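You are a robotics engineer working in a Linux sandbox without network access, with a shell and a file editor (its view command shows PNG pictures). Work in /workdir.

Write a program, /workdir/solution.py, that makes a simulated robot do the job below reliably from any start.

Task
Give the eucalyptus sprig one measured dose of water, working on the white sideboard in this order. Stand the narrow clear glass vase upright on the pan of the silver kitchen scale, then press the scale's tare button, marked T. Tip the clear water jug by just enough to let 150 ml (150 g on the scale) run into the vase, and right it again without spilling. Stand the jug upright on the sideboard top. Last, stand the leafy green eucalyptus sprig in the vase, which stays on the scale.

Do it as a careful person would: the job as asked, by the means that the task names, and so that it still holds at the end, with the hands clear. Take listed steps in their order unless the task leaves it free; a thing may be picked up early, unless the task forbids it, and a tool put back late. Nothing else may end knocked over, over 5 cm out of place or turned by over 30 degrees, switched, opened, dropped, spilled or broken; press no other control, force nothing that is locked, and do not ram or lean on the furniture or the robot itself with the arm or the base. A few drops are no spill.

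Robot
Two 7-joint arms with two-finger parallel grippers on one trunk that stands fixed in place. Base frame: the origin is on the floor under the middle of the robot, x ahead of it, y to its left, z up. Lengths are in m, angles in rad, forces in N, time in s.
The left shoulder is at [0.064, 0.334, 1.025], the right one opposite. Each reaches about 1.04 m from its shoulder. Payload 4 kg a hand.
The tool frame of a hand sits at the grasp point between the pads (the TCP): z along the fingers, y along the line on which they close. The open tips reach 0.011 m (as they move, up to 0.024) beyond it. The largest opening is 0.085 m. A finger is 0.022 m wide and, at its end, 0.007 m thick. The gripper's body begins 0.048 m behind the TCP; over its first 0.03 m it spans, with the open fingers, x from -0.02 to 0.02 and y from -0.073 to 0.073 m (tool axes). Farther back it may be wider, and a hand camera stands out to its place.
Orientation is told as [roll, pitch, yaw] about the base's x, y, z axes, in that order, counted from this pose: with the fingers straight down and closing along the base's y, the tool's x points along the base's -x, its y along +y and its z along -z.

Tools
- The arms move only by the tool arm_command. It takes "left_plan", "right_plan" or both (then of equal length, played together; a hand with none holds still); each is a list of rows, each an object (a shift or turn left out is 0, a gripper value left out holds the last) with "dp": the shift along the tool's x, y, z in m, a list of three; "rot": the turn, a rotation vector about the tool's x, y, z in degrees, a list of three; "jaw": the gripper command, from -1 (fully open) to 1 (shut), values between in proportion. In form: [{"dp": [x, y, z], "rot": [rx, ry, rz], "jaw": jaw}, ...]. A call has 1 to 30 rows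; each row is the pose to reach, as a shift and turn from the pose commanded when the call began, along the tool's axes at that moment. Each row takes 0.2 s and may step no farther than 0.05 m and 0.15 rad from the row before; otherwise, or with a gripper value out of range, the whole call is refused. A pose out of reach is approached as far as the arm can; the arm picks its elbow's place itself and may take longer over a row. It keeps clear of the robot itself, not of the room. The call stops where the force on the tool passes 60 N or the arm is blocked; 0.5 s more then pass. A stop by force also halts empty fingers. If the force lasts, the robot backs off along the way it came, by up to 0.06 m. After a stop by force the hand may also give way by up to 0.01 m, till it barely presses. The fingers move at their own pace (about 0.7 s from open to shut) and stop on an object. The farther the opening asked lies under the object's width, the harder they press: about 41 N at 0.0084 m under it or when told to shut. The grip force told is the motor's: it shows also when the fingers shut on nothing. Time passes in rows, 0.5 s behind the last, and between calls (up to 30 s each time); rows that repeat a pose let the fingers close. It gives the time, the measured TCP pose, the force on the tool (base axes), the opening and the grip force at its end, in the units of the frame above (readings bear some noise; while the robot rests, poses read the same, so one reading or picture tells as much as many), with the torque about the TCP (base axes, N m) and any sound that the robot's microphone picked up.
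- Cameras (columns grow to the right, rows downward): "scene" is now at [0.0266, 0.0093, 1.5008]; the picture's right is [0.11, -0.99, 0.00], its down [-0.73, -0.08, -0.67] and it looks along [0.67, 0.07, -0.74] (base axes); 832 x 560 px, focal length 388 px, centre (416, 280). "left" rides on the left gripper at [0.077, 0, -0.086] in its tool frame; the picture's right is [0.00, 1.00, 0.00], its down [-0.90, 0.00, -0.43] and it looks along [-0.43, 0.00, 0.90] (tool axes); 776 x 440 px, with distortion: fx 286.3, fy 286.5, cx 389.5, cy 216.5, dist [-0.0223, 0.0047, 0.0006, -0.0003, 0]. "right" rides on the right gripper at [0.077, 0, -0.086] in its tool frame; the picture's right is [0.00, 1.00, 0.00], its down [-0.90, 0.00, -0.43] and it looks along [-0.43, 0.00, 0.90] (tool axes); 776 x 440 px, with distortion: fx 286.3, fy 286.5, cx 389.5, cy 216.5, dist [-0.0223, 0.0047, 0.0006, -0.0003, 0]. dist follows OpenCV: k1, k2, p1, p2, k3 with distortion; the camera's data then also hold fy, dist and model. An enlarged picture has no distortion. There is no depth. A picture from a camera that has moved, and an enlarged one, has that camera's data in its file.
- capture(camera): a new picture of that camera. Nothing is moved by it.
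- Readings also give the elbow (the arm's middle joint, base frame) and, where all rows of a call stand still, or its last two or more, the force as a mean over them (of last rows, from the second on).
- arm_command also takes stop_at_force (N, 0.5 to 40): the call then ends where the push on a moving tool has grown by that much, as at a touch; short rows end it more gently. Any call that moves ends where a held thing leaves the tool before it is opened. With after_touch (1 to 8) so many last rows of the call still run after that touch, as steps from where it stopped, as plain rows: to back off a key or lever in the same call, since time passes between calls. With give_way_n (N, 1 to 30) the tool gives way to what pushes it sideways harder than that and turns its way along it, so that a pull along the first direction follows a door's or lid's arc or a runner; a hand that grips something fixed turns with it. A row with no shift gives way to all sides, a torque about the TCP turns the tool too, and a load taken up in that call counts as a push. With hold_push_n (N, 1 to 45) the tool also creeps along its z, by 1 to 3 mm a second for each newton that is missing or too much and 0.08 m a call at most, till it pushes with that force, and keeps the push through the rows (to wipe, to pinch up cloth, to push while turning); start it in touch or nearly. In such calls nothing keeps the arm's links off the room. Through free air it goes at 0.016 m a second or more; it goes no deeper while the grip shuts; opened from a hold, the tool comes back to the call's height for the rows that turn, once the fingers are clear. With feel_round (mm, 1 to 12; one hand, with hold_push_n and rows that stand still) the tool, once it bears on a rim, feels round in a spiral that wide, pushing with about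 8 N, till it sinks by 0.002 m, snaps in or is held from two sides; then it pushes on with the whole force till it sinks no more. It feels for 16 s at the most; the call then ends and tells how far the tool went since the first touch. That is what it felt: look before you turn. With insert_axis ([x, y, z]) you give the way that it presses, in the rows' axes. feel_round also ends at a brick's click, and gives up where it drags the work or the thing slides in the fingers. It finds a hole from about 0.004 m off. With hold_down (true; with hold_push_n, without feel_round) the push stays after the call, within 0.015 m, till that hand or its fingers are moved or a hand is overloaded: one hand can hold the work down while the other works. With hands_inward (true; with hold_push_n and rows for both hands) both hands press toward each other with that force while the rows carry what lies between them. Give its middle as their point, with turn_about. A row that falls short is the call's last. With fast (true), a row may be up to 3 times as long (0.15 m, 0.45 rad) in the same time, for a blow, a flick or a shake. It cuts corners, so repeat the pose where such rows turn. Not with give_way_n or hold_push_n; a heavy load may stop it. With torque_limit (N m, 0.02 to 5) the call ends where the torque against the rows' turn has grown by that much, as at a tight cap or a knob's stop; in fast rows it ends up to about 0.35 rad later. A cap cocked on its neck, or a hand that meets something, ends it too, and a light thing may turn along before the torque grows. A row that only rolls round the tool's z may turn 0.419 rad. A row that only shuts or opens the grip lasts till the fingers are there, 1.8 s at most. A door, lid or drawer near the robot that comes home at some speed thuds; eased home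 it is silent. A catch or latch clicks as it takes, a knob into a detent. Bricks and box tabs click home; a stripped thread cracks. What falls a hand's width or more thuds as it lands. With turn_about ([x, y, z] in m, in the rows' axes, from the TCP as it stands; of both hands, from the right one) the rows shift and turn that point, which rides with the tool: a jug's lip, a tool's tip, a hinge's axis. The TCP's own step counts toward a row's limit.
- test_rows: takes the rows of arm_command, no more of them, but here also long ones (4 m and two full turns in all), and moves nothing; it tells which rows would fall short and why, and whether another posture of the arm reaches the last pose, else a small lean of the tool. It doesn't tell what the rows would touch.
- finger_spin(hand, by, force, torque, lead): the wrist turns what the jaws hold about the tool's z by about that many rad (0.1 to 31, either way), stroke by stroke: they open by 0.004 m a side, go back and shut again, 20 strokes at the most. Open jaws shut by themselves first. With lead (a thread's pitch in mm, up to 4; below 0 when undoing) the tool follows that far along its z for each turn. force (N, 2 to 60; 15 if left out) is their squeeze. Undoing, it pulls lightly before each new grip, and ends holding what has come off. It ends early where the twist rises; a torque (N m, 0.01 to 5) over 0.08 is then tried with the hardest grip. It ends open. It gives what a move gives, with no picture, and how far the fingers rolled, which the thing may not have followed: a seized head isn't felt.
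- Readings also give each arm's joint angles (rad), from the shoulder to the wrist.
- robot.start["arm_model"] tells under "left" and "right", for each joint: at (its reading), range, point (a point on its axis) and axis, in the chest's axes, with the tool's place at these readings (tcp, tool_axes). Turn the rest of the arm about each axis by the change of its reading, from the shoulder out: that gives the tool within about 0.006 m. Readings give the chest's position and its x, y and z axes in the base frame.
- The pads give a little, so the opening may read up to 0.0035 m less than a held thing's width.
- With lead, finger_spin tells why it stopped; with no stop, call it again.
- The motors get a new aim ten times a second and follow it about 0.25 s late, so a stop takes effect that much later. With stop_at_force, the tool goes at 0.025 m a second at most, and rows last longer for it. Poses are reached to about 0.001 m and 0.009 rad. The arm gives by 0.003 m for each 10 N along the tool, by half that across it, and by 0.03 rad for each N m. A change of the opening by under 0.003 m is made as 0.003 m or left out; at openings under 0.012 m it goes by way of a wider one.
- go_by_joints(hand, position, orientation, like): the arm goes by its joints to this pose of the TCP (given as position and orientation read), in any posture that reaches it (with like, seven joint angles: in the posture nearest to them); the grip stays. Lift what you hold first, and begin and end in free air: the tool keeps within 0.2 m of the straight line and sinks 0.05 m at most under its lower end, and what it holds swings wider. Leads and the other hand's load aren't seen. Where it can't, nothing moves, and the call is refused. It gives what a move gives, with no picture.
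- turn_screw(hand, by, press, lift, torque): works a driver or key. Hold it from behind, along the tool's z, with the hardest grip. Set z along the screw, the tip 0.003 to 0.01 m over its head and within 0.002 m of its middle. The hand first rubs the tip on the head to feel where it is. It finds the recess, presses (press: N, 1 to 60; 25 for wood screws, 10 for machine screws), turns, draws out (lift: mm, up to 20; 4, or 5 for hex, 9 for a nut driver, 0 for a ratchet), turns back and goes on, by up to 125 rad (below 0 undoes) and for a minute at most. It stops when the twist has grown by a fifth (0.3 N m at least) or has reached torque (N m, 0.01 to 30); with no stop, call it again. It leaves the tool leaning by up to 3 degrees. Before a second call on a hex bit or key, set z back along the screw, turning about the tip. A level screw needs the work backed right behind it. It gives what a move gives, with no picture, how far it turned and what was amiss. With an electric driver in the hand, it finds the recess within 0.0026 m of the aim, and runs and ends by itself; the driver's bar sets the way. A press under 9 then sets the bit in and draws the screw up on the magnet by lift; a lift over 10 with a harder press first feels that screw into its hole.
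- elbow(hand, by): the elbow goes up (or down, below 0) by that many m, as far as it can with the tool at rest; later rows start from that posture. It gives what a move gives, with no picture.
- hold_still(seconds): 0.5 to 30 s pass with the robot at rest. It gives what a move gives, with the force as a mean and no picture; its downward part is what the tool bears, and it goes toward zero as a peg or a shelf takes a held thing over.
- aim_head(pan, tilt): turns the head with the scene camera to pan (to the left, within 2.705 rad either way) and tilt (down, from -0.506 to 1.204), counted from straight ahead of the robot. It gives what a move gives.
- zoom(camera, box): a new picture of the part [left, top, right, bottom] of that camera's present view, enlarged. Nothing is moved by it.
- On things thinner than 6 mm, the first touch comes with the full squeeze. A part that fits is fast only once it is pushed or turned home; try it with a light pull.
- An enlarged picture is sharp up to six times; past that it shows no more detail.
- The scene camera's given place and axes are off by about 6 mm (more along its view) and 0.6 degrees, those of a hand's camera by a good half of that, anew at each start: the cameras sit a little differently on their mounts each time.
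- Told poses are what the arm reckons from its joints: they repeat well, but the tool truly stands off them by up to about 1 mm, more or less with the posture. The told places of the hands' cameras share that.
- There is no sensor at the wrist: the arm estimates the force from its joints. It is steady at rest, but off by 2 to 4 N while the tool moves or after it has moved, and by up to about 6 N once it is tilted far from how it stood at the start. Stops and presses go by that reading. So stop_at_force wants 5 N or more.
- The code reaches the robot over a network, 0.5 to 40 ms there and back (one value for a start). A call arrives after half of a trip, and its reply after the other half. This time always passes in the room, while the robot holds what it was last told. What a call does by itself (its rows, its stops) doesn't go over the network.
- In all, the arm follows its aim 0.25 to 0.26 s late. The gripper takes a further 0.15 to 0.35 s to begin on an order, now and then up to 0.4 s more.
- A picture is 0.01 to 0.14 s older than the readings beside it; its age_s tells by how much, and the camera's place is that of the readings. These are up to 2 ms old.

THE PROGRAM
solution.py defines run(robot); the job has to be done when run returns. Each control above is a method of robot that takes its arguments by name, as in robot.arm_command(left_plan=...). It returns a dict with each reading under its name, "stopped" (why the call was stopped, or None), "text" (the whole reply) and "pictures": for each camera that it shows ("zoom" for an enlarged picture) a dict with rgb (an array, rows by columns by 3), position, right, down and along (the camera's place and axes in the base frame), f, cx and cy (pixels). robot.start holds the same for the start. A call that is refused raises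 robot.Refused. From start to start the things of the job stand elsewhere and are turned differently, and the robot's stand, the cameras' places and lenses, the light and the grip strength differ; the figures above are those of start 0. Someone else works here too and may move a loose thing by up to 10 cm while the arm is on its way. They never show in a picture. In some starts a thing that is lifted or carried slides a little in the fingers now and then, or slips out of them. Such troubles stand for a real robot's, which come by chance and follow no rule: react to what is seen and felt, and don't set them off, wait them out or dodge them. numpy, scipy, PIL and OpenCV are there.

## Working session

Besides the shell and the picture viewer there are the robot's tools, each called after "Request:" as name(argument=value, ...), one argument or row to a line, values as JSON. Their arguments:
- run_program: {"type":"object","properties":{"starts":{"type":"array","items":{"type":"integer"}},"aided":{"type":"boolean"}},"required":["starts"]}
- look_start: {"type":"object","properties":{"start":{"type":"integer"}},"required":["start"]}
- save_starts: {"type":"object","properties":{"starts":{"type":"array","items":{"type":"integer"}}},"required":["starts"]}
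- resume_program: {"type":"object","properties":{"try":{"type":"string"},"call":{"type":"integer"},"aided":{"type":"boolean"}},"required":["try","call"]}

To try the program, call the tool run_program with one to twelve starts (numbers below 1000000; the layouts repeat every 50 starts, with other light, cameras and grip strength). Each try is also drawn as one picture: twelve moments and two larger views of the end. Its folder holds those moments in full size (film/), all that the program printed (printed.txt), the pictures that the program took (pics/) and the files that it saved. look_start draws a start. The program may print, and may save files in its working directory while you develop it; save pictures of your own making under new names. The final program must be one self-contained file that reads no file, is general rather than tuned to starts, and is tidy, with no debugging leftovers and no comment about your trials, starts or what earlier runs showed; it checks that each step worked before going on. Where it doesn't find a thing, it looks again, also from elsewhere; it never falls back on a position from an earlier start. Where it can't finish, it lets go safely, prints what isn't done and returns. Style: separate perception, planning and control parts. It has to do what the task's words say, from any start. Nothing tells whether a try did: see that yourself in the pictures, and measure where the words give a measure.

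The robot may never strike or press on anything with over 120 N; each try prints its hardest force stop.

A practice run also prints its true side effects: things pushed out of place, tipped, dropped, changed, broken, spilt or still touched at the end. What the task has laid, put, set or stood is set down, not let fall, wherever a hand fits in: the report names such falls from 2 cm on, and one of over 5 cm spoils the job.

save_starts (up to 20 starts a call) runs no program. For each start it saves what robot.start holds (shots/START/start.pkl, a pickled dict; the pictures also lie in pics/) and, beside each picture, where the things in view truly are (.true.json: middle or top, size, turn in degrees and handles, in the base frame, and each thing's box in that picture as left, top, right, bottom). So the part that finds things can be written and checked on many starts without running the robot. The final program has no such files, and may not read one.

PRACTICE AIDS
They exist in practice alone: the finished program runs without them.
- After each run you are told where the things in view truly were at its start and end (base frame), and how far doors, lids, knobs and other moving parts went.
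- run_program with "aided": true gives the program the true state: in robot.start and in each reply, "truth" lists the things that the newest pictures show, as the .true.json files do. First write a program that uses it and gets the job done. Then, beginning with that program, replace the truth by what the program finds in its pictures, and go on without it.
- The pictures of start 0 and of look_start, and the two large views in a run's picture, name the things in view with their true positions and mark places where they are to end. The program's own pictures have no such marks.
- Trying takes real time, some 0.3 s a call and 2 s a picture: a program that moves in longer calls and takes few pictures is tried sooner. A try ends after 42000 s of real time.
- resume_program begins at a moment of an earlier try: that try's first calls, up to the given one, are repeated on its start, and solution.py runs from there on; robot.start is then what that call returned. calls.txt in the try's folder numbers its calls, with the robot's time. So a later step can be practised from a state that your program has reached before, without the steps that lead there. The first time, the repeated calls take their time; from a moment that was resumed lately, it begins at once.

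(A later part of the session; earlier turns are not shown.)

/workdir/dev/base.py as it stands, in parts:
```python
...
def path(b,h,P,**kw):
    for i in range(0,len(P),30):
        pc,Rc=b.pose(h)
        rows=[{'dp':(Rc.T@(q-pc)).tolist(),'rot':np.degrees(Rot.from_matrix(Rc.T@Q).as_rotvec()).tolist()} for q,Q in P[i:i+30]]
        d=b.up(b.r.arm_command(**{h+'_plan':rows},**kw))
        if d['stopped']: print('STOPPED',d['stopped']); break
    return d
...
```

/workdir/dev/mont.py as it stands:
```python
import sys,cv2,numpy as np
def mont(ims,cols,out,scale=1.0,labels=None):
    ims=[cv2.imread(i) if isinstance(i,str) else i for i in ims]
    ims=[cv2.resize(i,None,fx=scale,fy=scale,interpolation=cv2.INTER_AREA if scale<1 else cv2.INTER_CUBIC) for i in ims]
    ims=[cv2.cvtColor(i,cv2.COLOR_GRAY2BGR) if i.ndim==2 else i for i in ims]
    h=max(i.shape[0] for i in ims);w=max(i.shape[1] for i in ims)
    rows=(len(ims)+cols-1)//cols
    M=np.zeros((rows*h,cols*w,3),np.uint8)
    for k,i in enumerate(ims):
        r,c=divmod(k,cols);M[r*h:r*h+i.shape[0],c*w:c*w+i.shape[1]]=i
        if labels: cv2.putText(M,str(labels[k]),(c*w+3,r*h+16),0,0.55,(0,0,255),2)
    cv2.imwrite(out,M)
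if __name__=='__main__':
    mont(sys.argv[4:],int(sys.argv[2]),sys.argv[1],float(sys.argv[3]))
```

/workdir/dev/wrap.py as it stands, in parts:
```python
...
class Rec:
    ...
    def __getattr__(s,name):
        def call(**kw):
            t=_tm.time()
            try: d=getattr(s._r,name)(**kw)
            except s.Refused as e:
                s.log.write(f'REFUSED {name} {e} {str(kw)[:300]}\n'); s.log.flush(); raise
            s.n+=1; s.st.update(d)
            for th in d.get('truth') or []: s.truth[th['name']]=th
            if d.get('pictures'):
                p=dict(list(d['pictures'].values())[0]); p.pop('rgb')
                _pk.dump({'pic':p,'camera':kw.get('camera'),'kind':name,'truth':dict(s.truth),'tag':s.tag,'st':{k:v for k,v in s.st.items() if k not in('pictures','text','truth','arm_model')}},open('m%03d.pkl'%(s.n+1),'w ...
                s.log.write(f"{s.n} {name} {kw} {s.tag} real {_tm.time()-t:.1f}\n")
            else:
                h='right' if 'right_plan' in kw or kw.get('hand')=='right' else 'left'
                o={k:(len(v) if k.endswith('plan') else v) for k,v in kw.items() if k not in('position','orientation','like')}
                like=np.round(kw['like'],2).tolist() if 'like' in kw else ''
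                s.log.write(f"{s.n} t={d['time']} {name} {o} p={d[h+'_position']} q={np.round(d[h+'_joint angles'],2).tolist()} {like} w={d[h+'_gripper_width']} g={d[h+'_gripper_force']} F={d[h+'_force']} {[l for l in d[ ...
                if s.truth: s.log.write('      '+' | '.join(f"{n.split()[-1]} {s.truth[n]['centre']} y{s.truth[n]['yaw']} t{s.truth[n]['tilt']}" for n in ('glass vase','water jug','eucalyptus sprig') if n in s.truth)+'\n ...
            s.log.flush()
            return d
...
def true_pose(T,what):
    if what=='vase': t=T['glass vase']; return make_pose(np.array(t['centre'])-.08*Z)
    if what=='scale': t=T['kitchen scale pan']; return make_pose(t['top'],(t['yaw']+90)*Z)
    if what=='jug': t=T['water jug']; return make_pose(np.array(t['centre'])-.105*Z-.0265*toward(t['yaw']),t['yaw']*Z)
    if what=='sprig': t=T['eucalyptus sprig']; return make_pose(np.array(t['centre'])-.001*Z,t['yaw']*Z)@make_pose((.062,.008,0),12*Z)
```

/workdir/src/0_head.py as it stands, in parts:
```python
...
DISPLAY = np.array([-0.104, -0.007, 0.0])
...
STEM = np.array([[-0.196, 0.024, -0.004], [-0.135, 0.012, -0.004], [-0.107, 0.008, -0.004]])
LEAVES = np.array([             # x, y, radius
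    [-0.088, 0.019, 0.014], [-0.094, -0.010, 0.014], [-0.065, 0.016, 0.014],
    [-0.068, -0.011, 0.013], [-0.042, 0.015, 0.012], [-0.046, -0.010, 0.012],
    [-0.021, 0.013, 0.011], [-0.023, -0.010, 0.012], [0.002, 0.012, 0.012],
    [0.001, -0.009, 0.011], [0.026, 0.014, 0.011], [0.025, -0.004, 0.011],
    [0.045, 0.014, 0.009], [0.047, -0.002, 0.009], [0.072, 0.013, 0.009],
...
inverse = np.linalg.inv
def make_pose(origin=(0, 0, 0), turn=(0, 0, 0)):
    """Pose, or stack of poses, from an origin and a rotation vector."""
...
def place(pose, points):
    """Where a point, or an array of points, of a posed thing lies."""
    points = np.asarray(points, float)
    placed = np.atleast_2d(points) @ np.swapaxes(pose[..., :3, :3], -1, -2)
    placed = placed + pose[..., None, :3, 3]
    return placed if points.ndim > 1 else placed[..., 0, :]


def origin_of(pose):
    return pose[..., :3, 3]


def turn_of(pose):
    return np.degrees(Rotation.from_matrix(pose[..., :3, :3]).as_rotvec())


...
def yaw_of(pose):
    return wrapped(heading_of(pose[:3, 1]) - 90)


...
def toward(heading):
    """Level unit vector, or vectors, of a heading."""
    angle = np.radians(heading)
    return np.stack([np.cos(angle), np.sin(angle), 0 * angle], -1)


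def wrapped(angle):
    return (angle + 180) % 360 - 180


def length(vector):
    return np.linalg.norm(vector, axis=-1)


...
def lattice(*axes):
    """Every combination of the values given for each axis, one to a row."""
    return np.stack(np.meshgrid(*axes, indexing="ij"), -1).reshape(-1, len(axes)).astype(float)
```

```bash
cd /workdir; cat > dev/data.py <<'EOF'
import sys,glob,pickle,json,os,time
sys.path.insert(0,'/workdir/dev')
for f in sorted(glob.glob('/workdir/src/[0-4]*.py')): exec(compile(open(f).read(),f,'exec'))
exec(open('/workdir/dev/wrap.py').read())
from mont import mont
def load(run):
    ms=sorted(glob.glob(run+'/m*.pkl')); ps=[p for p in sorted(glob.glob(run+'/pics/*.png')) if not os.path.basename(p).startswith('000_')]
    out=[]
    for m,p in zip(ms,ps[len(ps)-len(ms):]):
        d=pickle.load(open(m,'rb')); d['png']=p; d['run']=run; out.append(d)
    return out
def pic(d):
    p=dict(d['pic']); p['rgb']=cv2.imread(d['png'])[...,::-1].copy(); return p
RUNS=sorted(glob.glob('/workdir/runs/012_*')+glob.glob('/workdir/runs/013_*'))
def pick(camera,kind,tag,runs=None):
    return [d for r in (runs or RUNS) for d in load(r) if (d['camera'],d['kind'],d['tag'])==(camera,kind,tag)]
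def undist(p):
    p=dict(p)
    if p.get('dist') is not None:
        K=np.array([[p['f'],0,p['cx']-.5],[0,p['fy'],p['cy']-.5],[0,0,1]]); K2=K.copy(); K2[1,1]=p['f']
        p['rgb']=cv2.undistort(p['rgb'],K,np.array(p['dist'],float),None,K2); p['dist']=None
    return p
def toolpose(st,side):
    return make_pose(st[side+'_position'],Rotation.from_euler('xyz',st[side+'_orientation']).as_rotvec(degrees=True))@make_pose(turn=180*Y)
EOF
cat > /tmp/a.py <<'EOF'
exec(open('/workdir/dev/data.py').read())
ims=[]
for d in pick('left','capture','sprig')[:3]+pick('right','capture','scale')[:3]:
    p=undist(pic(d)); T=toolpose(d['st'],d['camera'])
    C=make_pose(p['position']); C[:3,:3]=np.column_stack([p['right'],p['down'],p['along']])
    M=inverse(T)@C; print(origin_of(M).round(4),turn_of(M).round(2),p['f'],p['cx'],p['cy'])
    im=cv2.resize(p['rgb'][240:440,190:590,::-1],None,fx=2.5,fy=2.5,interpolation=cv2.INTER_CUBIC)
    for P in lattice([-.011,.011],[-.0495,-.0425,.0425,.0495],[.011,-.026]):
        l=place(inverse(M),P); u=p['f']*l[:2]/l[2]+(p['cx'],p['cy']); cv2.circle(im,tuple(((u-(190,240))*2.5).astype(int).tolist()),2,(0,0,255),-1)
    ims.append(im)
mont(ims,2,'dev/v/a.png')
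EOF
python3 /tmp/a.py
```

```text
[ 0.0764  0.0001 -0.0864] [-19.93 -19.93  88.31] 286.3 389.5 216.5
[ 0.0767 -0.     -0.0861] [-19.99 -20.11  88.28] 286.3 389.5 216.5
[ 0.0766  0.0005 -0.0861] [-20.07 -20.03  88.48] 286.3 389.5 216.5
[ 0.0766  0.0013 -0.0864] [-19.99 -19.91  88.36] 286.3 389.5 216.5
[ 0.076  -0.0002 -0.0863] [-20.02 -20.01  88.36] 286.3 389.5 216.5
[ 0.0771  0.001  -0.0859] [-19.87 -20.02  88.41] 286.3 389.5 216.5
```

View /workdir/dev/v/a.png

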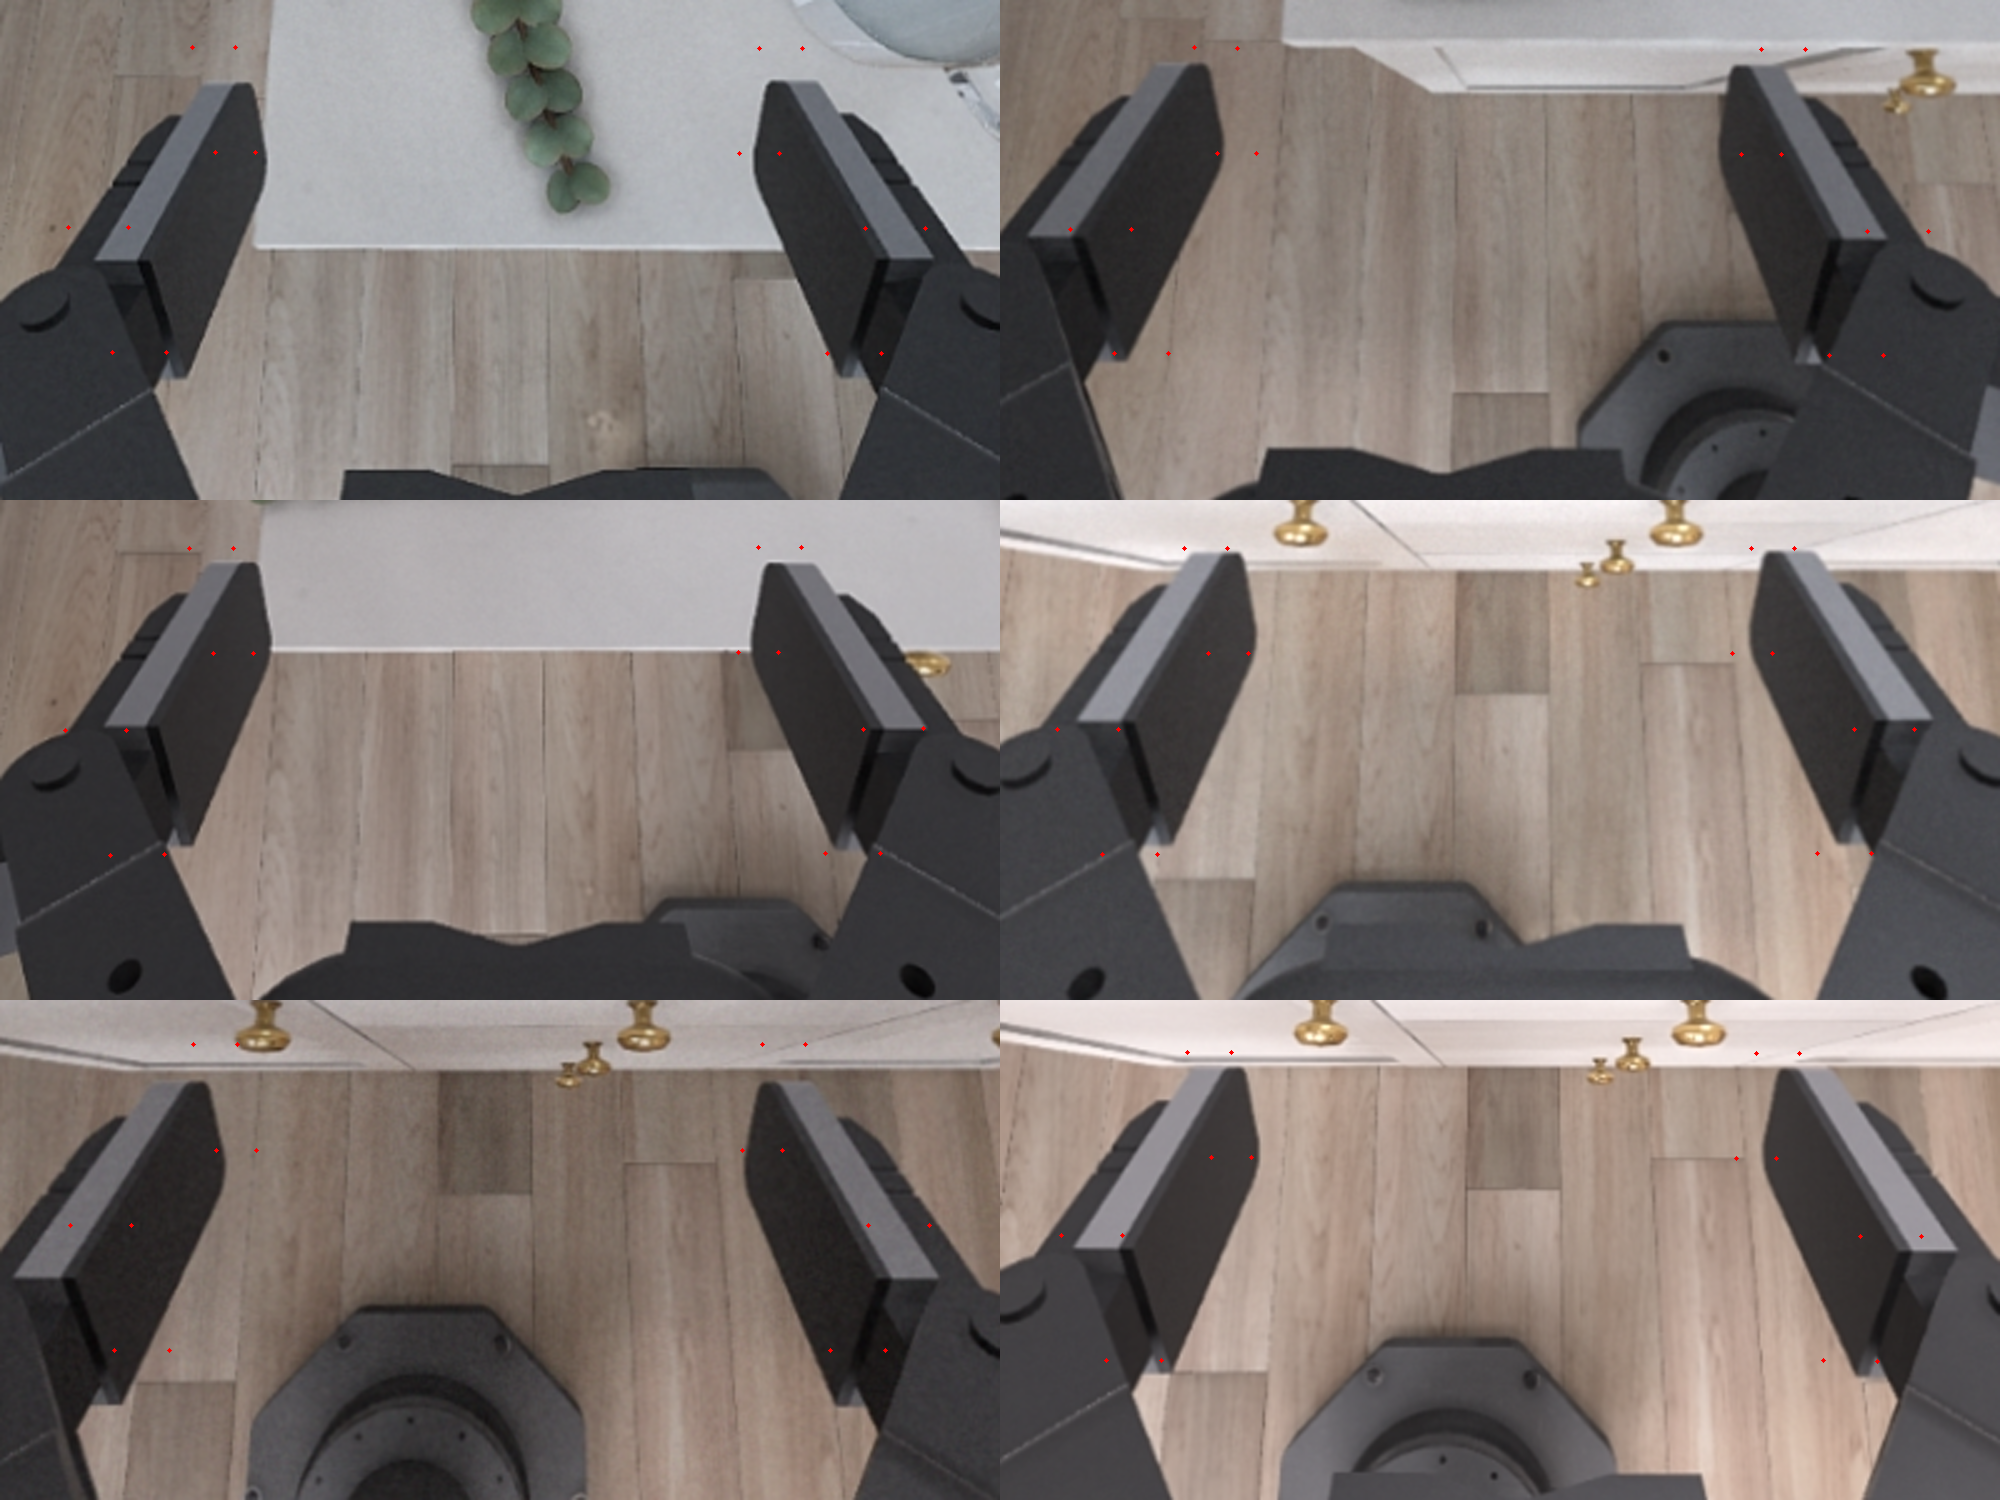

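```bash
cd /workdir; cat > src/1_perception.py <<'EOF'
# ======================================================================================
# Perception: fitting outlines to pictures
# ======================================================================================

def camera_pose(picture):
    pose = make_pose(picture["position"])
    pose[:3, :3] = np.column_stack([picture["right"], picture["down"], picture["along"]])
    return pose


class View:
    """An enlarged picture of what lies round a point. Pixels are complex: column + i row."""

    def __init__(self, picture, point, correction=(0, 0, 0)):
        self.pose = camera_pose(picture) @ make_pose(correction)
        self.focus = picture["f"]
        self.centre = complex(picture["cx"] - 0.5, picture["cy"] - 0.5)
        self.scale = self.focus / place(inverse(self.pose), point)[2]
        self.colours = np.log(picture["rgb"].astype(np.float32) + 10)
        self.light = self.colours @ np.float32([0.3, 0.4, 0.3])
        self.green = self.colours @ np.float32([-0.5, 1.0, -0.5])

    def project(self, points):
        x, y, z = np.moveaxis((points - origin_of(self.pose)) @ self.pose[:3, :3], -1, 0)
        return self.centre + self.focus * (x + 1j * y) / np.maximum(z, 0.01)

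    def blurred(self, layer, width):
        return cv2.GaussianBlur(layer, (0, 0), float(np.clip(width * self.scale, 0.6, 15)))

    def across(self, strokes, reach):
        """The pixel in the middle of each stroke, and a step from there to its left."""
        ends = self.project(strokes)
        along = ends[..., 1::2] - ends[..., 0::2]
        step = -1j * max(reach * self.scale, 2.0) * along / (np.abs(along) + 1e-9)
        return ends[..., 0::2] + along / 2, step


def sample(layer, pixels):
    return cv2.remap(layer, pixels.real.astype(np.float32), pixels.imag.astype(np.float32),
                     cv2.INTER_LINEAR, borderMode=cv2.BORDER_REPLICATE)


def strokes_along(corners, parts=1):
    """A line through the corners as short strokes: start, end, start, end and so on."""
    corners = np.asarray(corners, float)
    points = np.linspace(corners[:-1], corners[1:], parts + 1, axis=1)
    return np.stack([points[:, :-1], points[:, 1:]], 2).reshape(-1, 3)


def ring(middle, radius, parts):
    return strokes_along(middle + radius * toward(np.linspace(0, 360, parts + 1)))


def evidence(contrast, usual):
    """Mean support, from 0 to 1, that the contrasts along an outline give."""
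    contrast = np.maximum(contrast, 0)
    return (contrast / (contrast + usual)).mean(-1)


def dark_line(view, strokes, reach):
    """Rates poses by how well the strokes lie on a thin dark line."""
    layer = view.blurred(view.light, reach / 3)

    def rate(poses):
        middle, step = view.across(place(poses, strokes), reach)
        beside = np.minimum(sample(layer, middle + step), sample(layer, middle - step))
        return evidence(beside - sample(layer, middle), 0.15)
    return rate


def edge(view, layer, strokes, reach, usual):
    """Rates poses by how much higher the layer is to the left of the strokes."""
    layer = view.blurred(layer, reach)

    def rate(poses):
        middle, step = view.across(place(poses, strokes), reach)
        return evidence(sample(layer, middle + step) - sample(layer, middle - step), usual)
    return rate


def together(*rates):
    return lambda poses: sum(rate(poses) for rate in rates) / len(rates)


def best_of(rate, poses):
    ratings = np.concatenate([rate(part) for part in np.array_split(poses, len(poses) // 2000 + 1)])
    return poses[np.argmax(ratings)]


def refine(rate, pose, shift, turn, pivot=(0, 0, 0)):
    """The best pose within about this shift and turn along its own axes, and its rating."""
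    chance = np.random.default_rng(0)
    middle, spread = np.zeros(6), np.eye(6)
    for _ in range(10):
        changes = middle + chance.normal(size=(300, 6)) @ np.linalg.cholesky(spread).T
        poses = (pose @ make_pose(pivot + changes[:, :3] * shift, changes[:, 3:] * turn)
                 @ make_pose(-np.asarray(pivot)))
        ratings = rate(poses)
        best = np.argsort(0.001 * length(changes) ** 2 - ratings)[:30]
        middle = changes[best].mean(0)
        spread = 0.25 * spread + 0.75 * np.cov(changes[best].T)
    return poses[best[0]], ratings[best[0]]


def standing(region, step, yaws=(0,)):
    """Upright poses all over a region, given by two opposite corners."""
    (x0, y0, height), (x1, y1, _) = region
    grid = lattice(np.arange(x0, x1 + step / 2, step), np.arange(y0, y1 + step / 2, step),
                   [height], yaws)
    return make_pose(grid[:, :3], grid[:, 3:] * Z)


def around(point, reach):
    return point + np.outer((-reach, reach), X + Y)


EOF
cat > /tmp/a.py <<'EOF'
exec(open('/workdir/dev/data.py').read())
def pads(tip=.011,back=-.0265,half=.0425,w=.011):
    out=[]
    for s in (-1,1):
        a=[strokes_along(np.array(c)*(1,s,1),n) for c,n in (([(w,half+.001,back),(w,half+.001,tip-.003)],8),([(w-.003,half,tip),(.003-w,half,tip)],8),([(-w,half,tip-.004),(-w,half,back)],8),([(w,half+.0075,back),(w,half+.0015,back)],4))]
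        a=np.vstack(a); out.append(a if s>0 else a[::-1])
    return np.vstack(out)
P=pads()
res=[];ims=[]
items=[]
for s in range(30):
    st=pickle.load(open(f'shots/{s}/start.pkl','rb'))
    for side in('left','right'): items.append((undist(st['pictures'][side]),toolpose(st,side),f'{s}{side}'))
for side in('left','right'):
  for d in pick(side,'capture','rest'):
    p=undist(pic(d)); items.append((p,camera_pose(p)@inverse(inverse(toolpose(st,side))@camera_pose(st['pictures'][side])),d['run'][-3:]+side))
for p,T,name in items:
    v=View(p,origin_of(T)); t=time.time()
    g=np.arange(-.012,.0121,.002)
    b=best_of(edge(v,-v.light,P,.001,.2),T@make_pose(lattice(g,g,g)))
    b,r=refine(edge(v,-v.light,P,.0004,.2),b,.0015,0)
    d=origin_of(inverse(T)@b); res.append([*d*1000,r])
    if len(ims)<6 and name[-5:]=='right':
        im=cv2.resize(p['rgb'][240:440,190:590,::-1],None,fx=2.5,fy=2.5,interpolation=cv2.INTER_CUBIC)
        for u in v.project(place(b,P)): cv2.circle(im,(int((u.real+.5-190)*2.5),int((u.imag+.5-240)*2.5)),1,(0,0,255),-1)
        ims.append(im)
res=np.array(res); print(time.time()-t); print(res.mean(0),res.std(0),res[:,3].min(), np.sort(res[60:,3]).round(2)); print(res[:60:2].mean(0),res[1:60:2].mean(0))
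mont(ims[:4],2,'dev/v/a.png')
EOF
python3 /tmp/a.py
```

```text
0.03220248222351074
[ 0.88019537  0.25517454 -0.67073386  0.7579706 ] [2.88839577 2.35351939 3.36818466 0.0116065 ] 0.7170491814613342 [0.74 0.74 0.75 0.75 0.75 0.75 0.75 0.75 0.75 0.75 0.75 0.76 0.76 0.76
 0.76 0.76 0.77 0.77 0.77 0.77 0.77 0.77 0.77 0.77 0.77 0.77 0.77 0.77]
[ 1.03234799  0.30808933 -0.64321215  0.75261583] [ 1.71475625  0.23746527 -1.11935862  0.7609519 ]
```

View /workdir/dev/v/a.png

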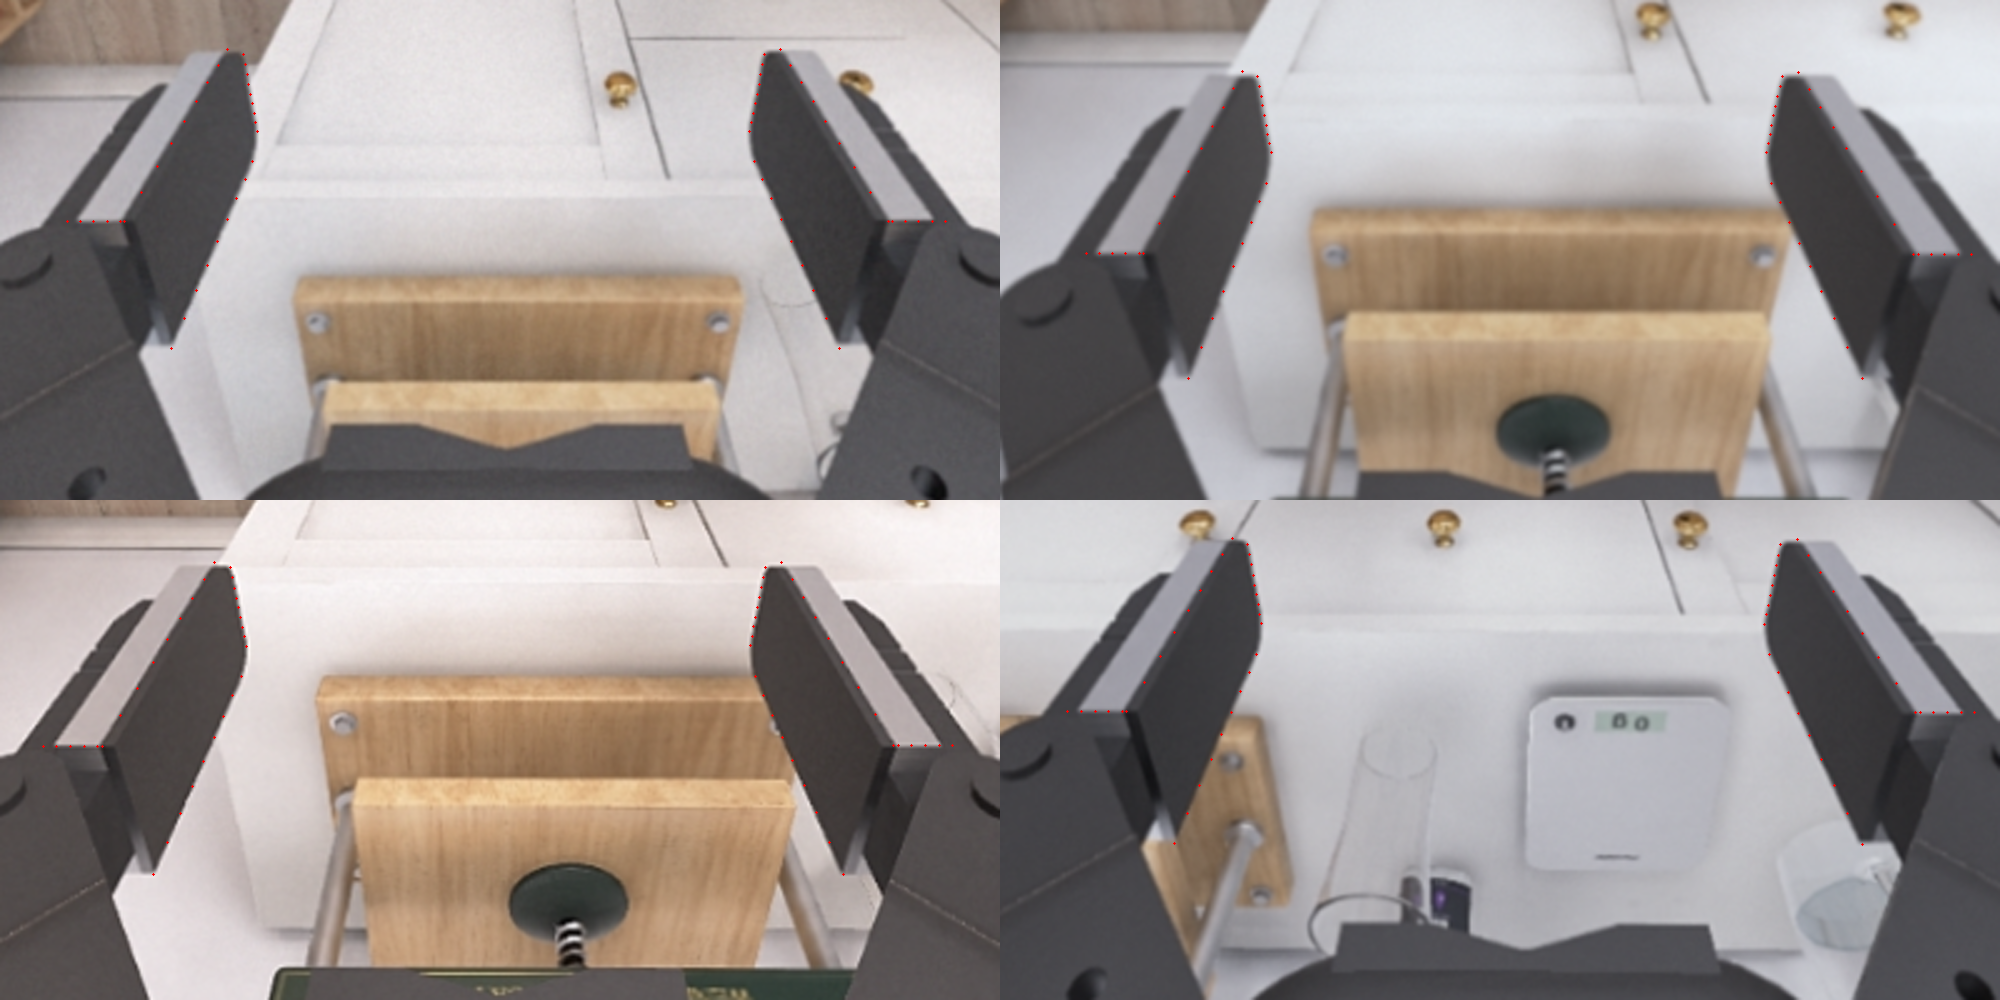

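```bash
cd /workdir; cat >> dev/data.py <<'EOF'
def pads(tip=.011,back=-.0265,half=.0425,w=.011):
    out=[]
    for s in (-1,1):
        a=[strokes_along(np.array(c)*(1,s,1),n) for c,n in (([(w,half+.001,back),(w,half+.001,tip-.003)],8),([(w-.003,half,tip),(.003-w,half,tip)],8),([(-w,half,tip-.004),(-w,half,back)],8),([(w,half+.0065,back),(w,half+.0015,back)],4))]
        a=np.vstack(a); out.append(a if s>0 else a[::-1])
    return np.vstack(out)
_st=pickle.load(open('/workdir/shots/0/start.pkl','rb'))
MOUNT={s:inverse(toolpose(_st,s))@camera_pose(_st['pictures'][s]) for s in('left','right')}
_c={}
def corr(run,side):
    if side=='scene': return np.zeros(3)
    if (run,side) not in _c:
        d=pick(side,'capture','rest',[run])[0]; p=undist(pic(d)); T=camera_pose(p)@inverse(MOUNT[side]); v=View(p,origin_of(T)); g=np.arange(-.012,.0121,.002)
        b=best_of(edge(v,-v.light,pads(),.001,.2),T@make_pose(lattice(g,g,g))); b,r=refine(edge(v,-v.light,pads(),.0004,.2),b,.0015,0)
        _c[run,side]=(origin_of(T)-origin_of(b))@v.pose[:3,:3]
    return _c[run,side]
def view(d,point): return View(undist(pic(d)),point,corr(d['run'],d['camera']))
def rectify(v,pose,xr,yr,res=.00025,grid=.01):
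    a=np.arange(xr[0],xr[1],res); b=np.arange(yr[1],yr[0],-res)
    P=place(pose,np.stack([*np.meshgrid(a,b),np.zeros((len(b),len(a)))],-1).reshape(-1,3)).reshape(len(b),len(a),3)
    im=np.clip(np.exp(sample(v.colours,v.project(P)))-10,0,255).astype(np.uint8)[...,::-1].copy()
    if grid:
        for x in np.arange(np.ceil(xr[0]/grid),xr[1]/grid):
            U=int(round((x*grid-xr[0])/res))
            if x%2==0: cv2.putText(im,'%d'%round(x*grid*1000),(U-10,12),0,0.4,(0,0,255),1)
            for y in np.arange(np.ceil(yr[0]/grid),yr[1]/grid):
                V=int(round((yr[1]-y*grid)/res)); cv2.circle(im,(U,V),1,(0,0,255) if (x%5==0 or y%5==0) else (255,0,0),-1)
                if y%2==0: cv2.putText(im,'%d'%round(y*grid*1000),(0,V+4),0,0.4,(0,0,255),1)
    return im
def draw(v,*sets):
    im=np.clip(np.exp(v.colours)-10,0,255).astype(np.uint8)[...,::-1].copy()
    for P,c in zip(sets,[(0,0,255),(0,200,0),(255,0,0),(0,200,255)]):
        for u in v.project(P): cv2.circle(im,(int(u.real*8),int(u.imag*8)),10,c,-1,cv2.LINE_AA,3)
    return im
EOF
cat > /tmp/a.py <<'EOF'
exec(open('/workdir/dev/data.py').read())
np.set_printoptions(suppress=True,precision=1,linewidth=200)
print('vase')
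R=[]
for d in pick('right','zoom','vase'):
    T=true_pose(d['truth'],'vase'); v=view(d,place(T,.16*Z))
    b,r=refine(dark_line(v,ring(.16*Z,.041,48),.005),T,.003,0); b,r=refine(dark_line(v,ring(.16*Z,.041,48),.003),b,.002,0)
    R.append([*(origin_of(b)-origin_of(T))*1000,r*100])
print(np.array(R).T)
def jugrim(w=24,dz=0,p=2):
    a=np.linspace(-180,180,73); bump=np.exp(-np.abs(a/w)**p)
    return strokes_along(-toward(a)*(.0485+.013*bump)[:,None]+Z*(.21+dz*bump)[:,None])
print('jug'); R=[]; ims=[]
for d in pick('left','zoom','jug'):
    T=true_pose(d['truth'],'jug'); v=view(d,place(T,.21*Z))
    b,r=refine(dark_line(v,jugrim(),.005),T,.003,3*Z); b,r=refine(dark_line(v,jugrim(),.003),b,.002,2*Z)
    R.append([*(origin_of(b)-origin_of(T))*1000,wrapped(yaw_of(b)-yaw_of(T)),yaw_of(T),r*100])
    im=rectify(v,b@make_pose(.21*Z),(-.07,.07),(-.06,.06))
    for P in jugrim(): cv2.circle(im,(int((P[0]+.07)/.00025),int((.06-P[1])/.00025)),1,(0,255,0),-1)
    ims.append(im)
print(np.array(R).T)
ims=ims[:6]
for d in pick('right','zoom','scale')[:3]:
    T=true_pose(d['truth'],'scale'); v=view(d,place(T,DISPLAY)); ims.append(rectify(v,T@make_pose(turn=-90*Z),(-.05,.09),(-.14,-.06)))
mont(ims,3,'dev/v/a.png')
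EOF
python3 /tmp/a.py
```

```text
vase
[[-2.5 -3.  -2.1 -2.1 -3.3 -2.6  6.9 -2.2 -2.6 -1.8 -2.9 -2.8 -1.7]
 [-1.6  0.4 -1.9  0.6 -0.  -0.5  2.1 -1.   0.4 -0.4 -1.2 -1.6 -1.4]
 [-0.3 -0.1  1.8  0.8 -0.1  1.1 -1.6 -0.2 -0.9 -1.5  2.4  0.6  0.5]
 [56.3 60.5 59.4 48.4 60.2 65.  65.6 49.4 56.7 51.6 48.9 61.2 57.9]]
jug
[[  -4.1    1.6   -0.1   -2.9   -3.2   -2.9    2.3   -0.3   -2.5    1.2   -2.9    1.9    0.9]
 [  -1.4    1.    -3.6    0.     0.    -1.5   -1.3    2.9   -1.7   -3.1    2.5    2.6   -3.6]
 [  -1.9   -1.2   -0.9    0.7   -0.7   -1.    -1.4   -2.    -0.1   -2.2   -2.    -2.    -1.8]
 [  -1.5   -0.7   -0.4    0.2    0.1   -2.    -0.1    0.3   -2.4    0.4    2.5    0.     0.1]
 [-175.    13.   -80.   177.  -176.  -142.    -9.    86.  -123.   -55.   126.    53.   -71. ]
 [  80.7   70.9   71.1   78.2   78.    69.5   81.3   75.6   77.2   78.2   74.    75.5   76.4]]
```

View /workdir/dev/v/a.png

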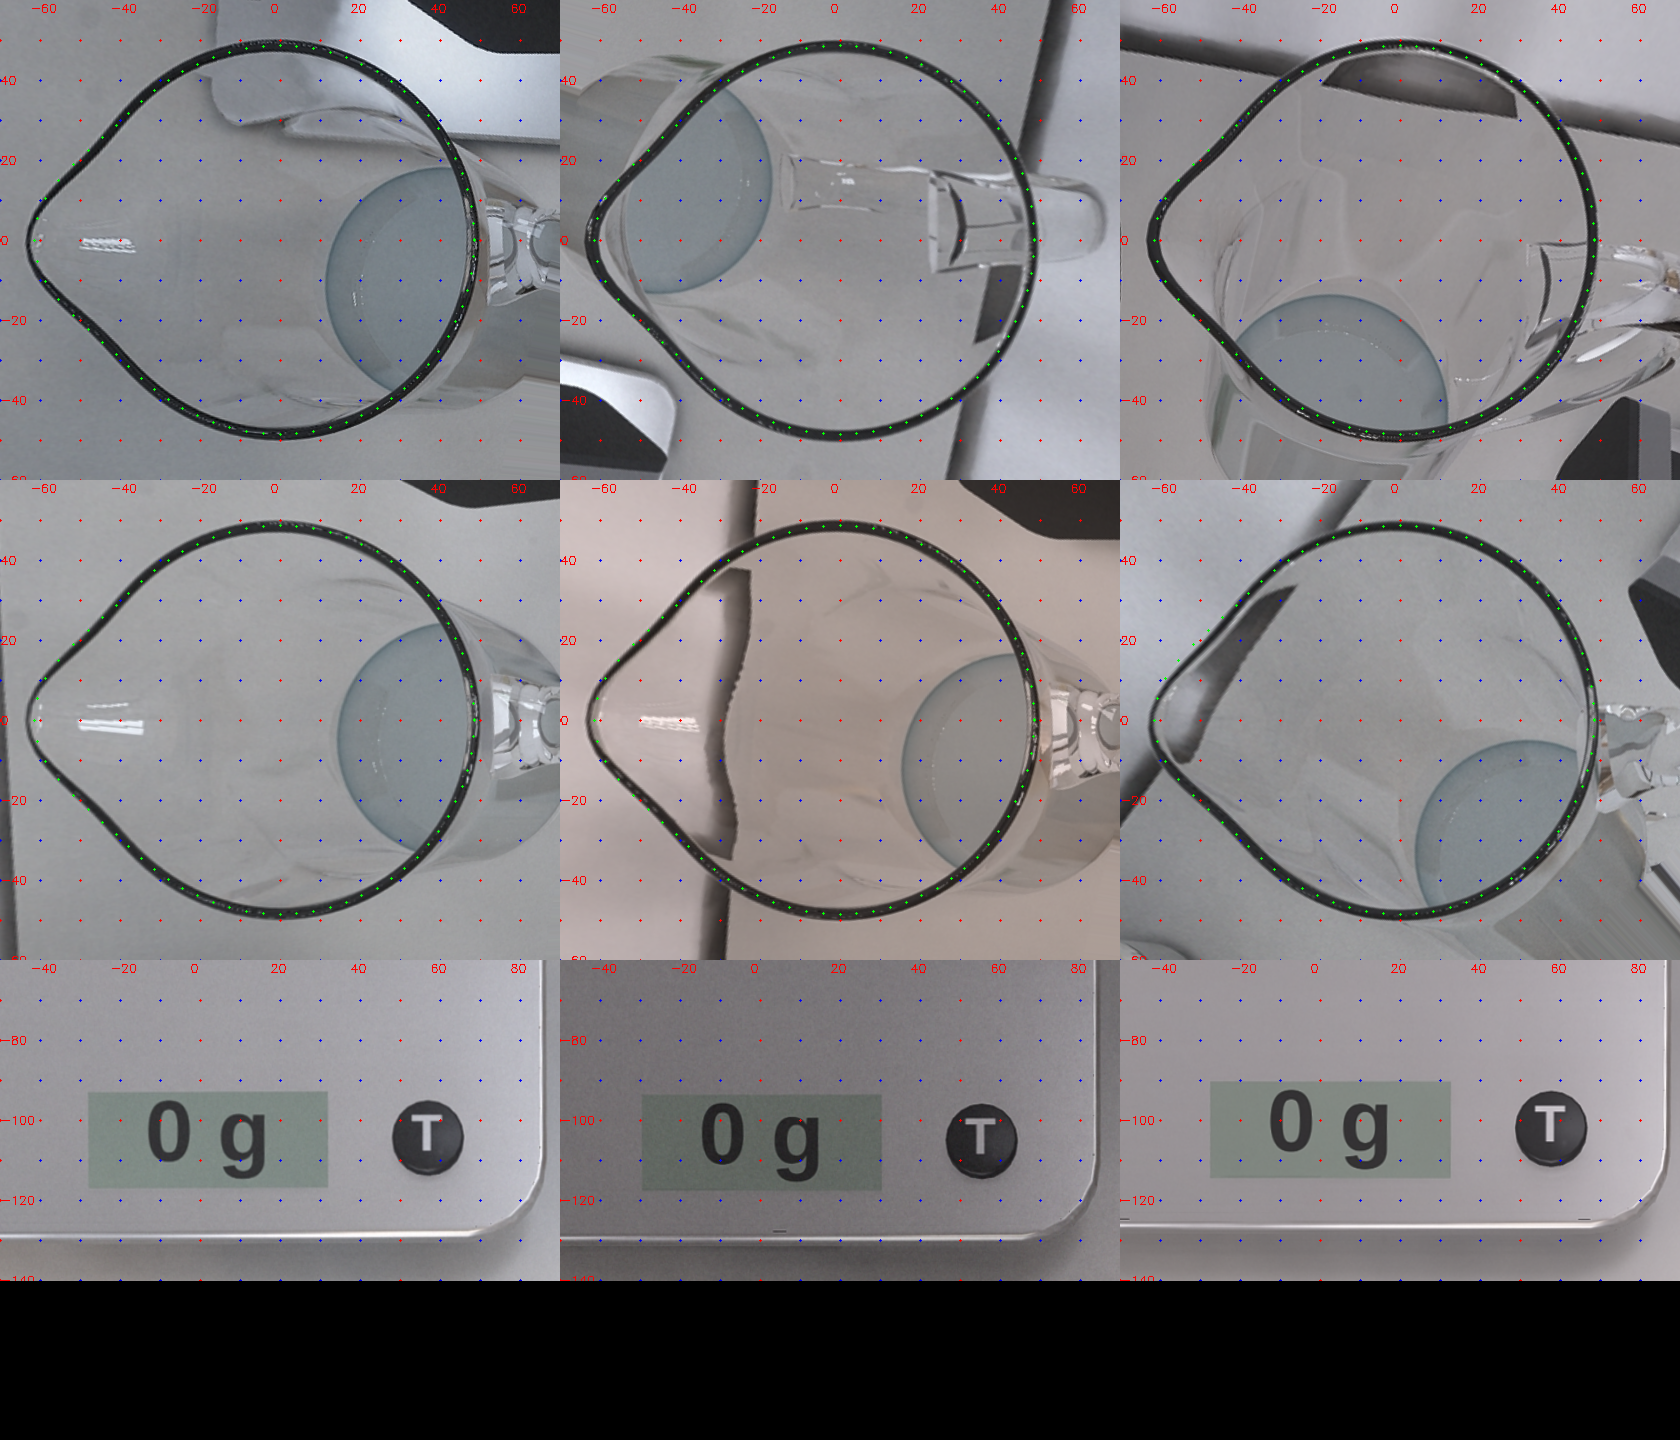

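```bash
cd /workdir; cat > /tmp/a.py <<'EOF'
exec(open('/workdir/dev/data.py').read())
ims=[]
for d in pick('left','zoom','sprig')[:8]:
    T=true_pose(d['truth'],'sprig'); v=view(d,origin_of(T)); im=rectify(v,T,(-.22,.1),(-.045,.055),res=.00035)
    for x,y,r in LEAVES: cv2.circle(im,(int((x+.22)/.00035),int((.055-y)/.00035)),int(r/.00035),(0,255,255),1)
    for x,y,z in STEM: cv2.circle(im,(int((x+.22)/.00035),int((.055-y)/.00035)),3,(0,255,255),-1)
    ims.append(im); print(d['run'][-3:],d['truth']['eucalyptus sprig'])
mont(ims,2,'dev/v/a.png')
EOF
python3 /tmp/a.py | cut -c1-200
```

```text
rt0 {'name': 'eucalyptus sprig', 'centre': [0.796, 0.273, 0.828], 'size': [0.273, 0.083, 0.016], 'yaw': -179.0, 'tilt': 0, 'foot_top_z': [0.819, 0.836]}
rt9 {'name': 'eucalyptus sprig', 'centre': [0.602, 0.347, 0.828], 'size': [0.273, 0.083, 0.016], 'yaw': -99.0, 'tilt': 0, 'foot_top_z': [0.819, 0.836]}
t51 {'name': 'eucalyptus sprig', 'centre': [0.695, 0.319, 0.828], 'size': [0.273, 0.083, 0.016], 'yaw': 85.0, 'tilt': 0, 'foot_top_z': [0.819, 0.836]}
t52 {'name': 'eucalyptus sprig', 'centre': [0.657, 0.346, 0.828], 'size': [0.273, 0.083, 0.016], 'yaw': -172.0, 'tilt': 0, 'foot_top_z': [0.819, 0.836]}
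t53 {'name': 'eucalyptus sprig', 'centre': [0.804, 0.279, 0.828], 'size': [0.273, 0.083, 0.016], 'yaw': 169.0, 'tilt': 0, 'foot_top_z': [0.819, 0.836]}
t54 {'name': 'eucalyptus sprig', 'centre': [0.727, 0.453, 0.828], 'size': [0.273, 0.083, 0.016], 'yaw': -178.0, 'tilt': 0, 'foot_top_z': [0.819, 0.836]}
t55 {'name': 'eucalyptus sprig', 'centre': [0.673, 0.396, 0.828], 'size': [0.273, 0.083, 0.016], 'yaw': 167.0, 'tilt': 0, 'foot_top_z': [0.819, 0.836]}
t56 {'name': 'eucalyptus sprig', 'centre': [0.799, 0.436, 0.828], 'size': [0.273, 0.083, 0.016], 'yaw': -6.0, 'tilt': 0, 'foot_top_z': [0.819, 0.836]}
```

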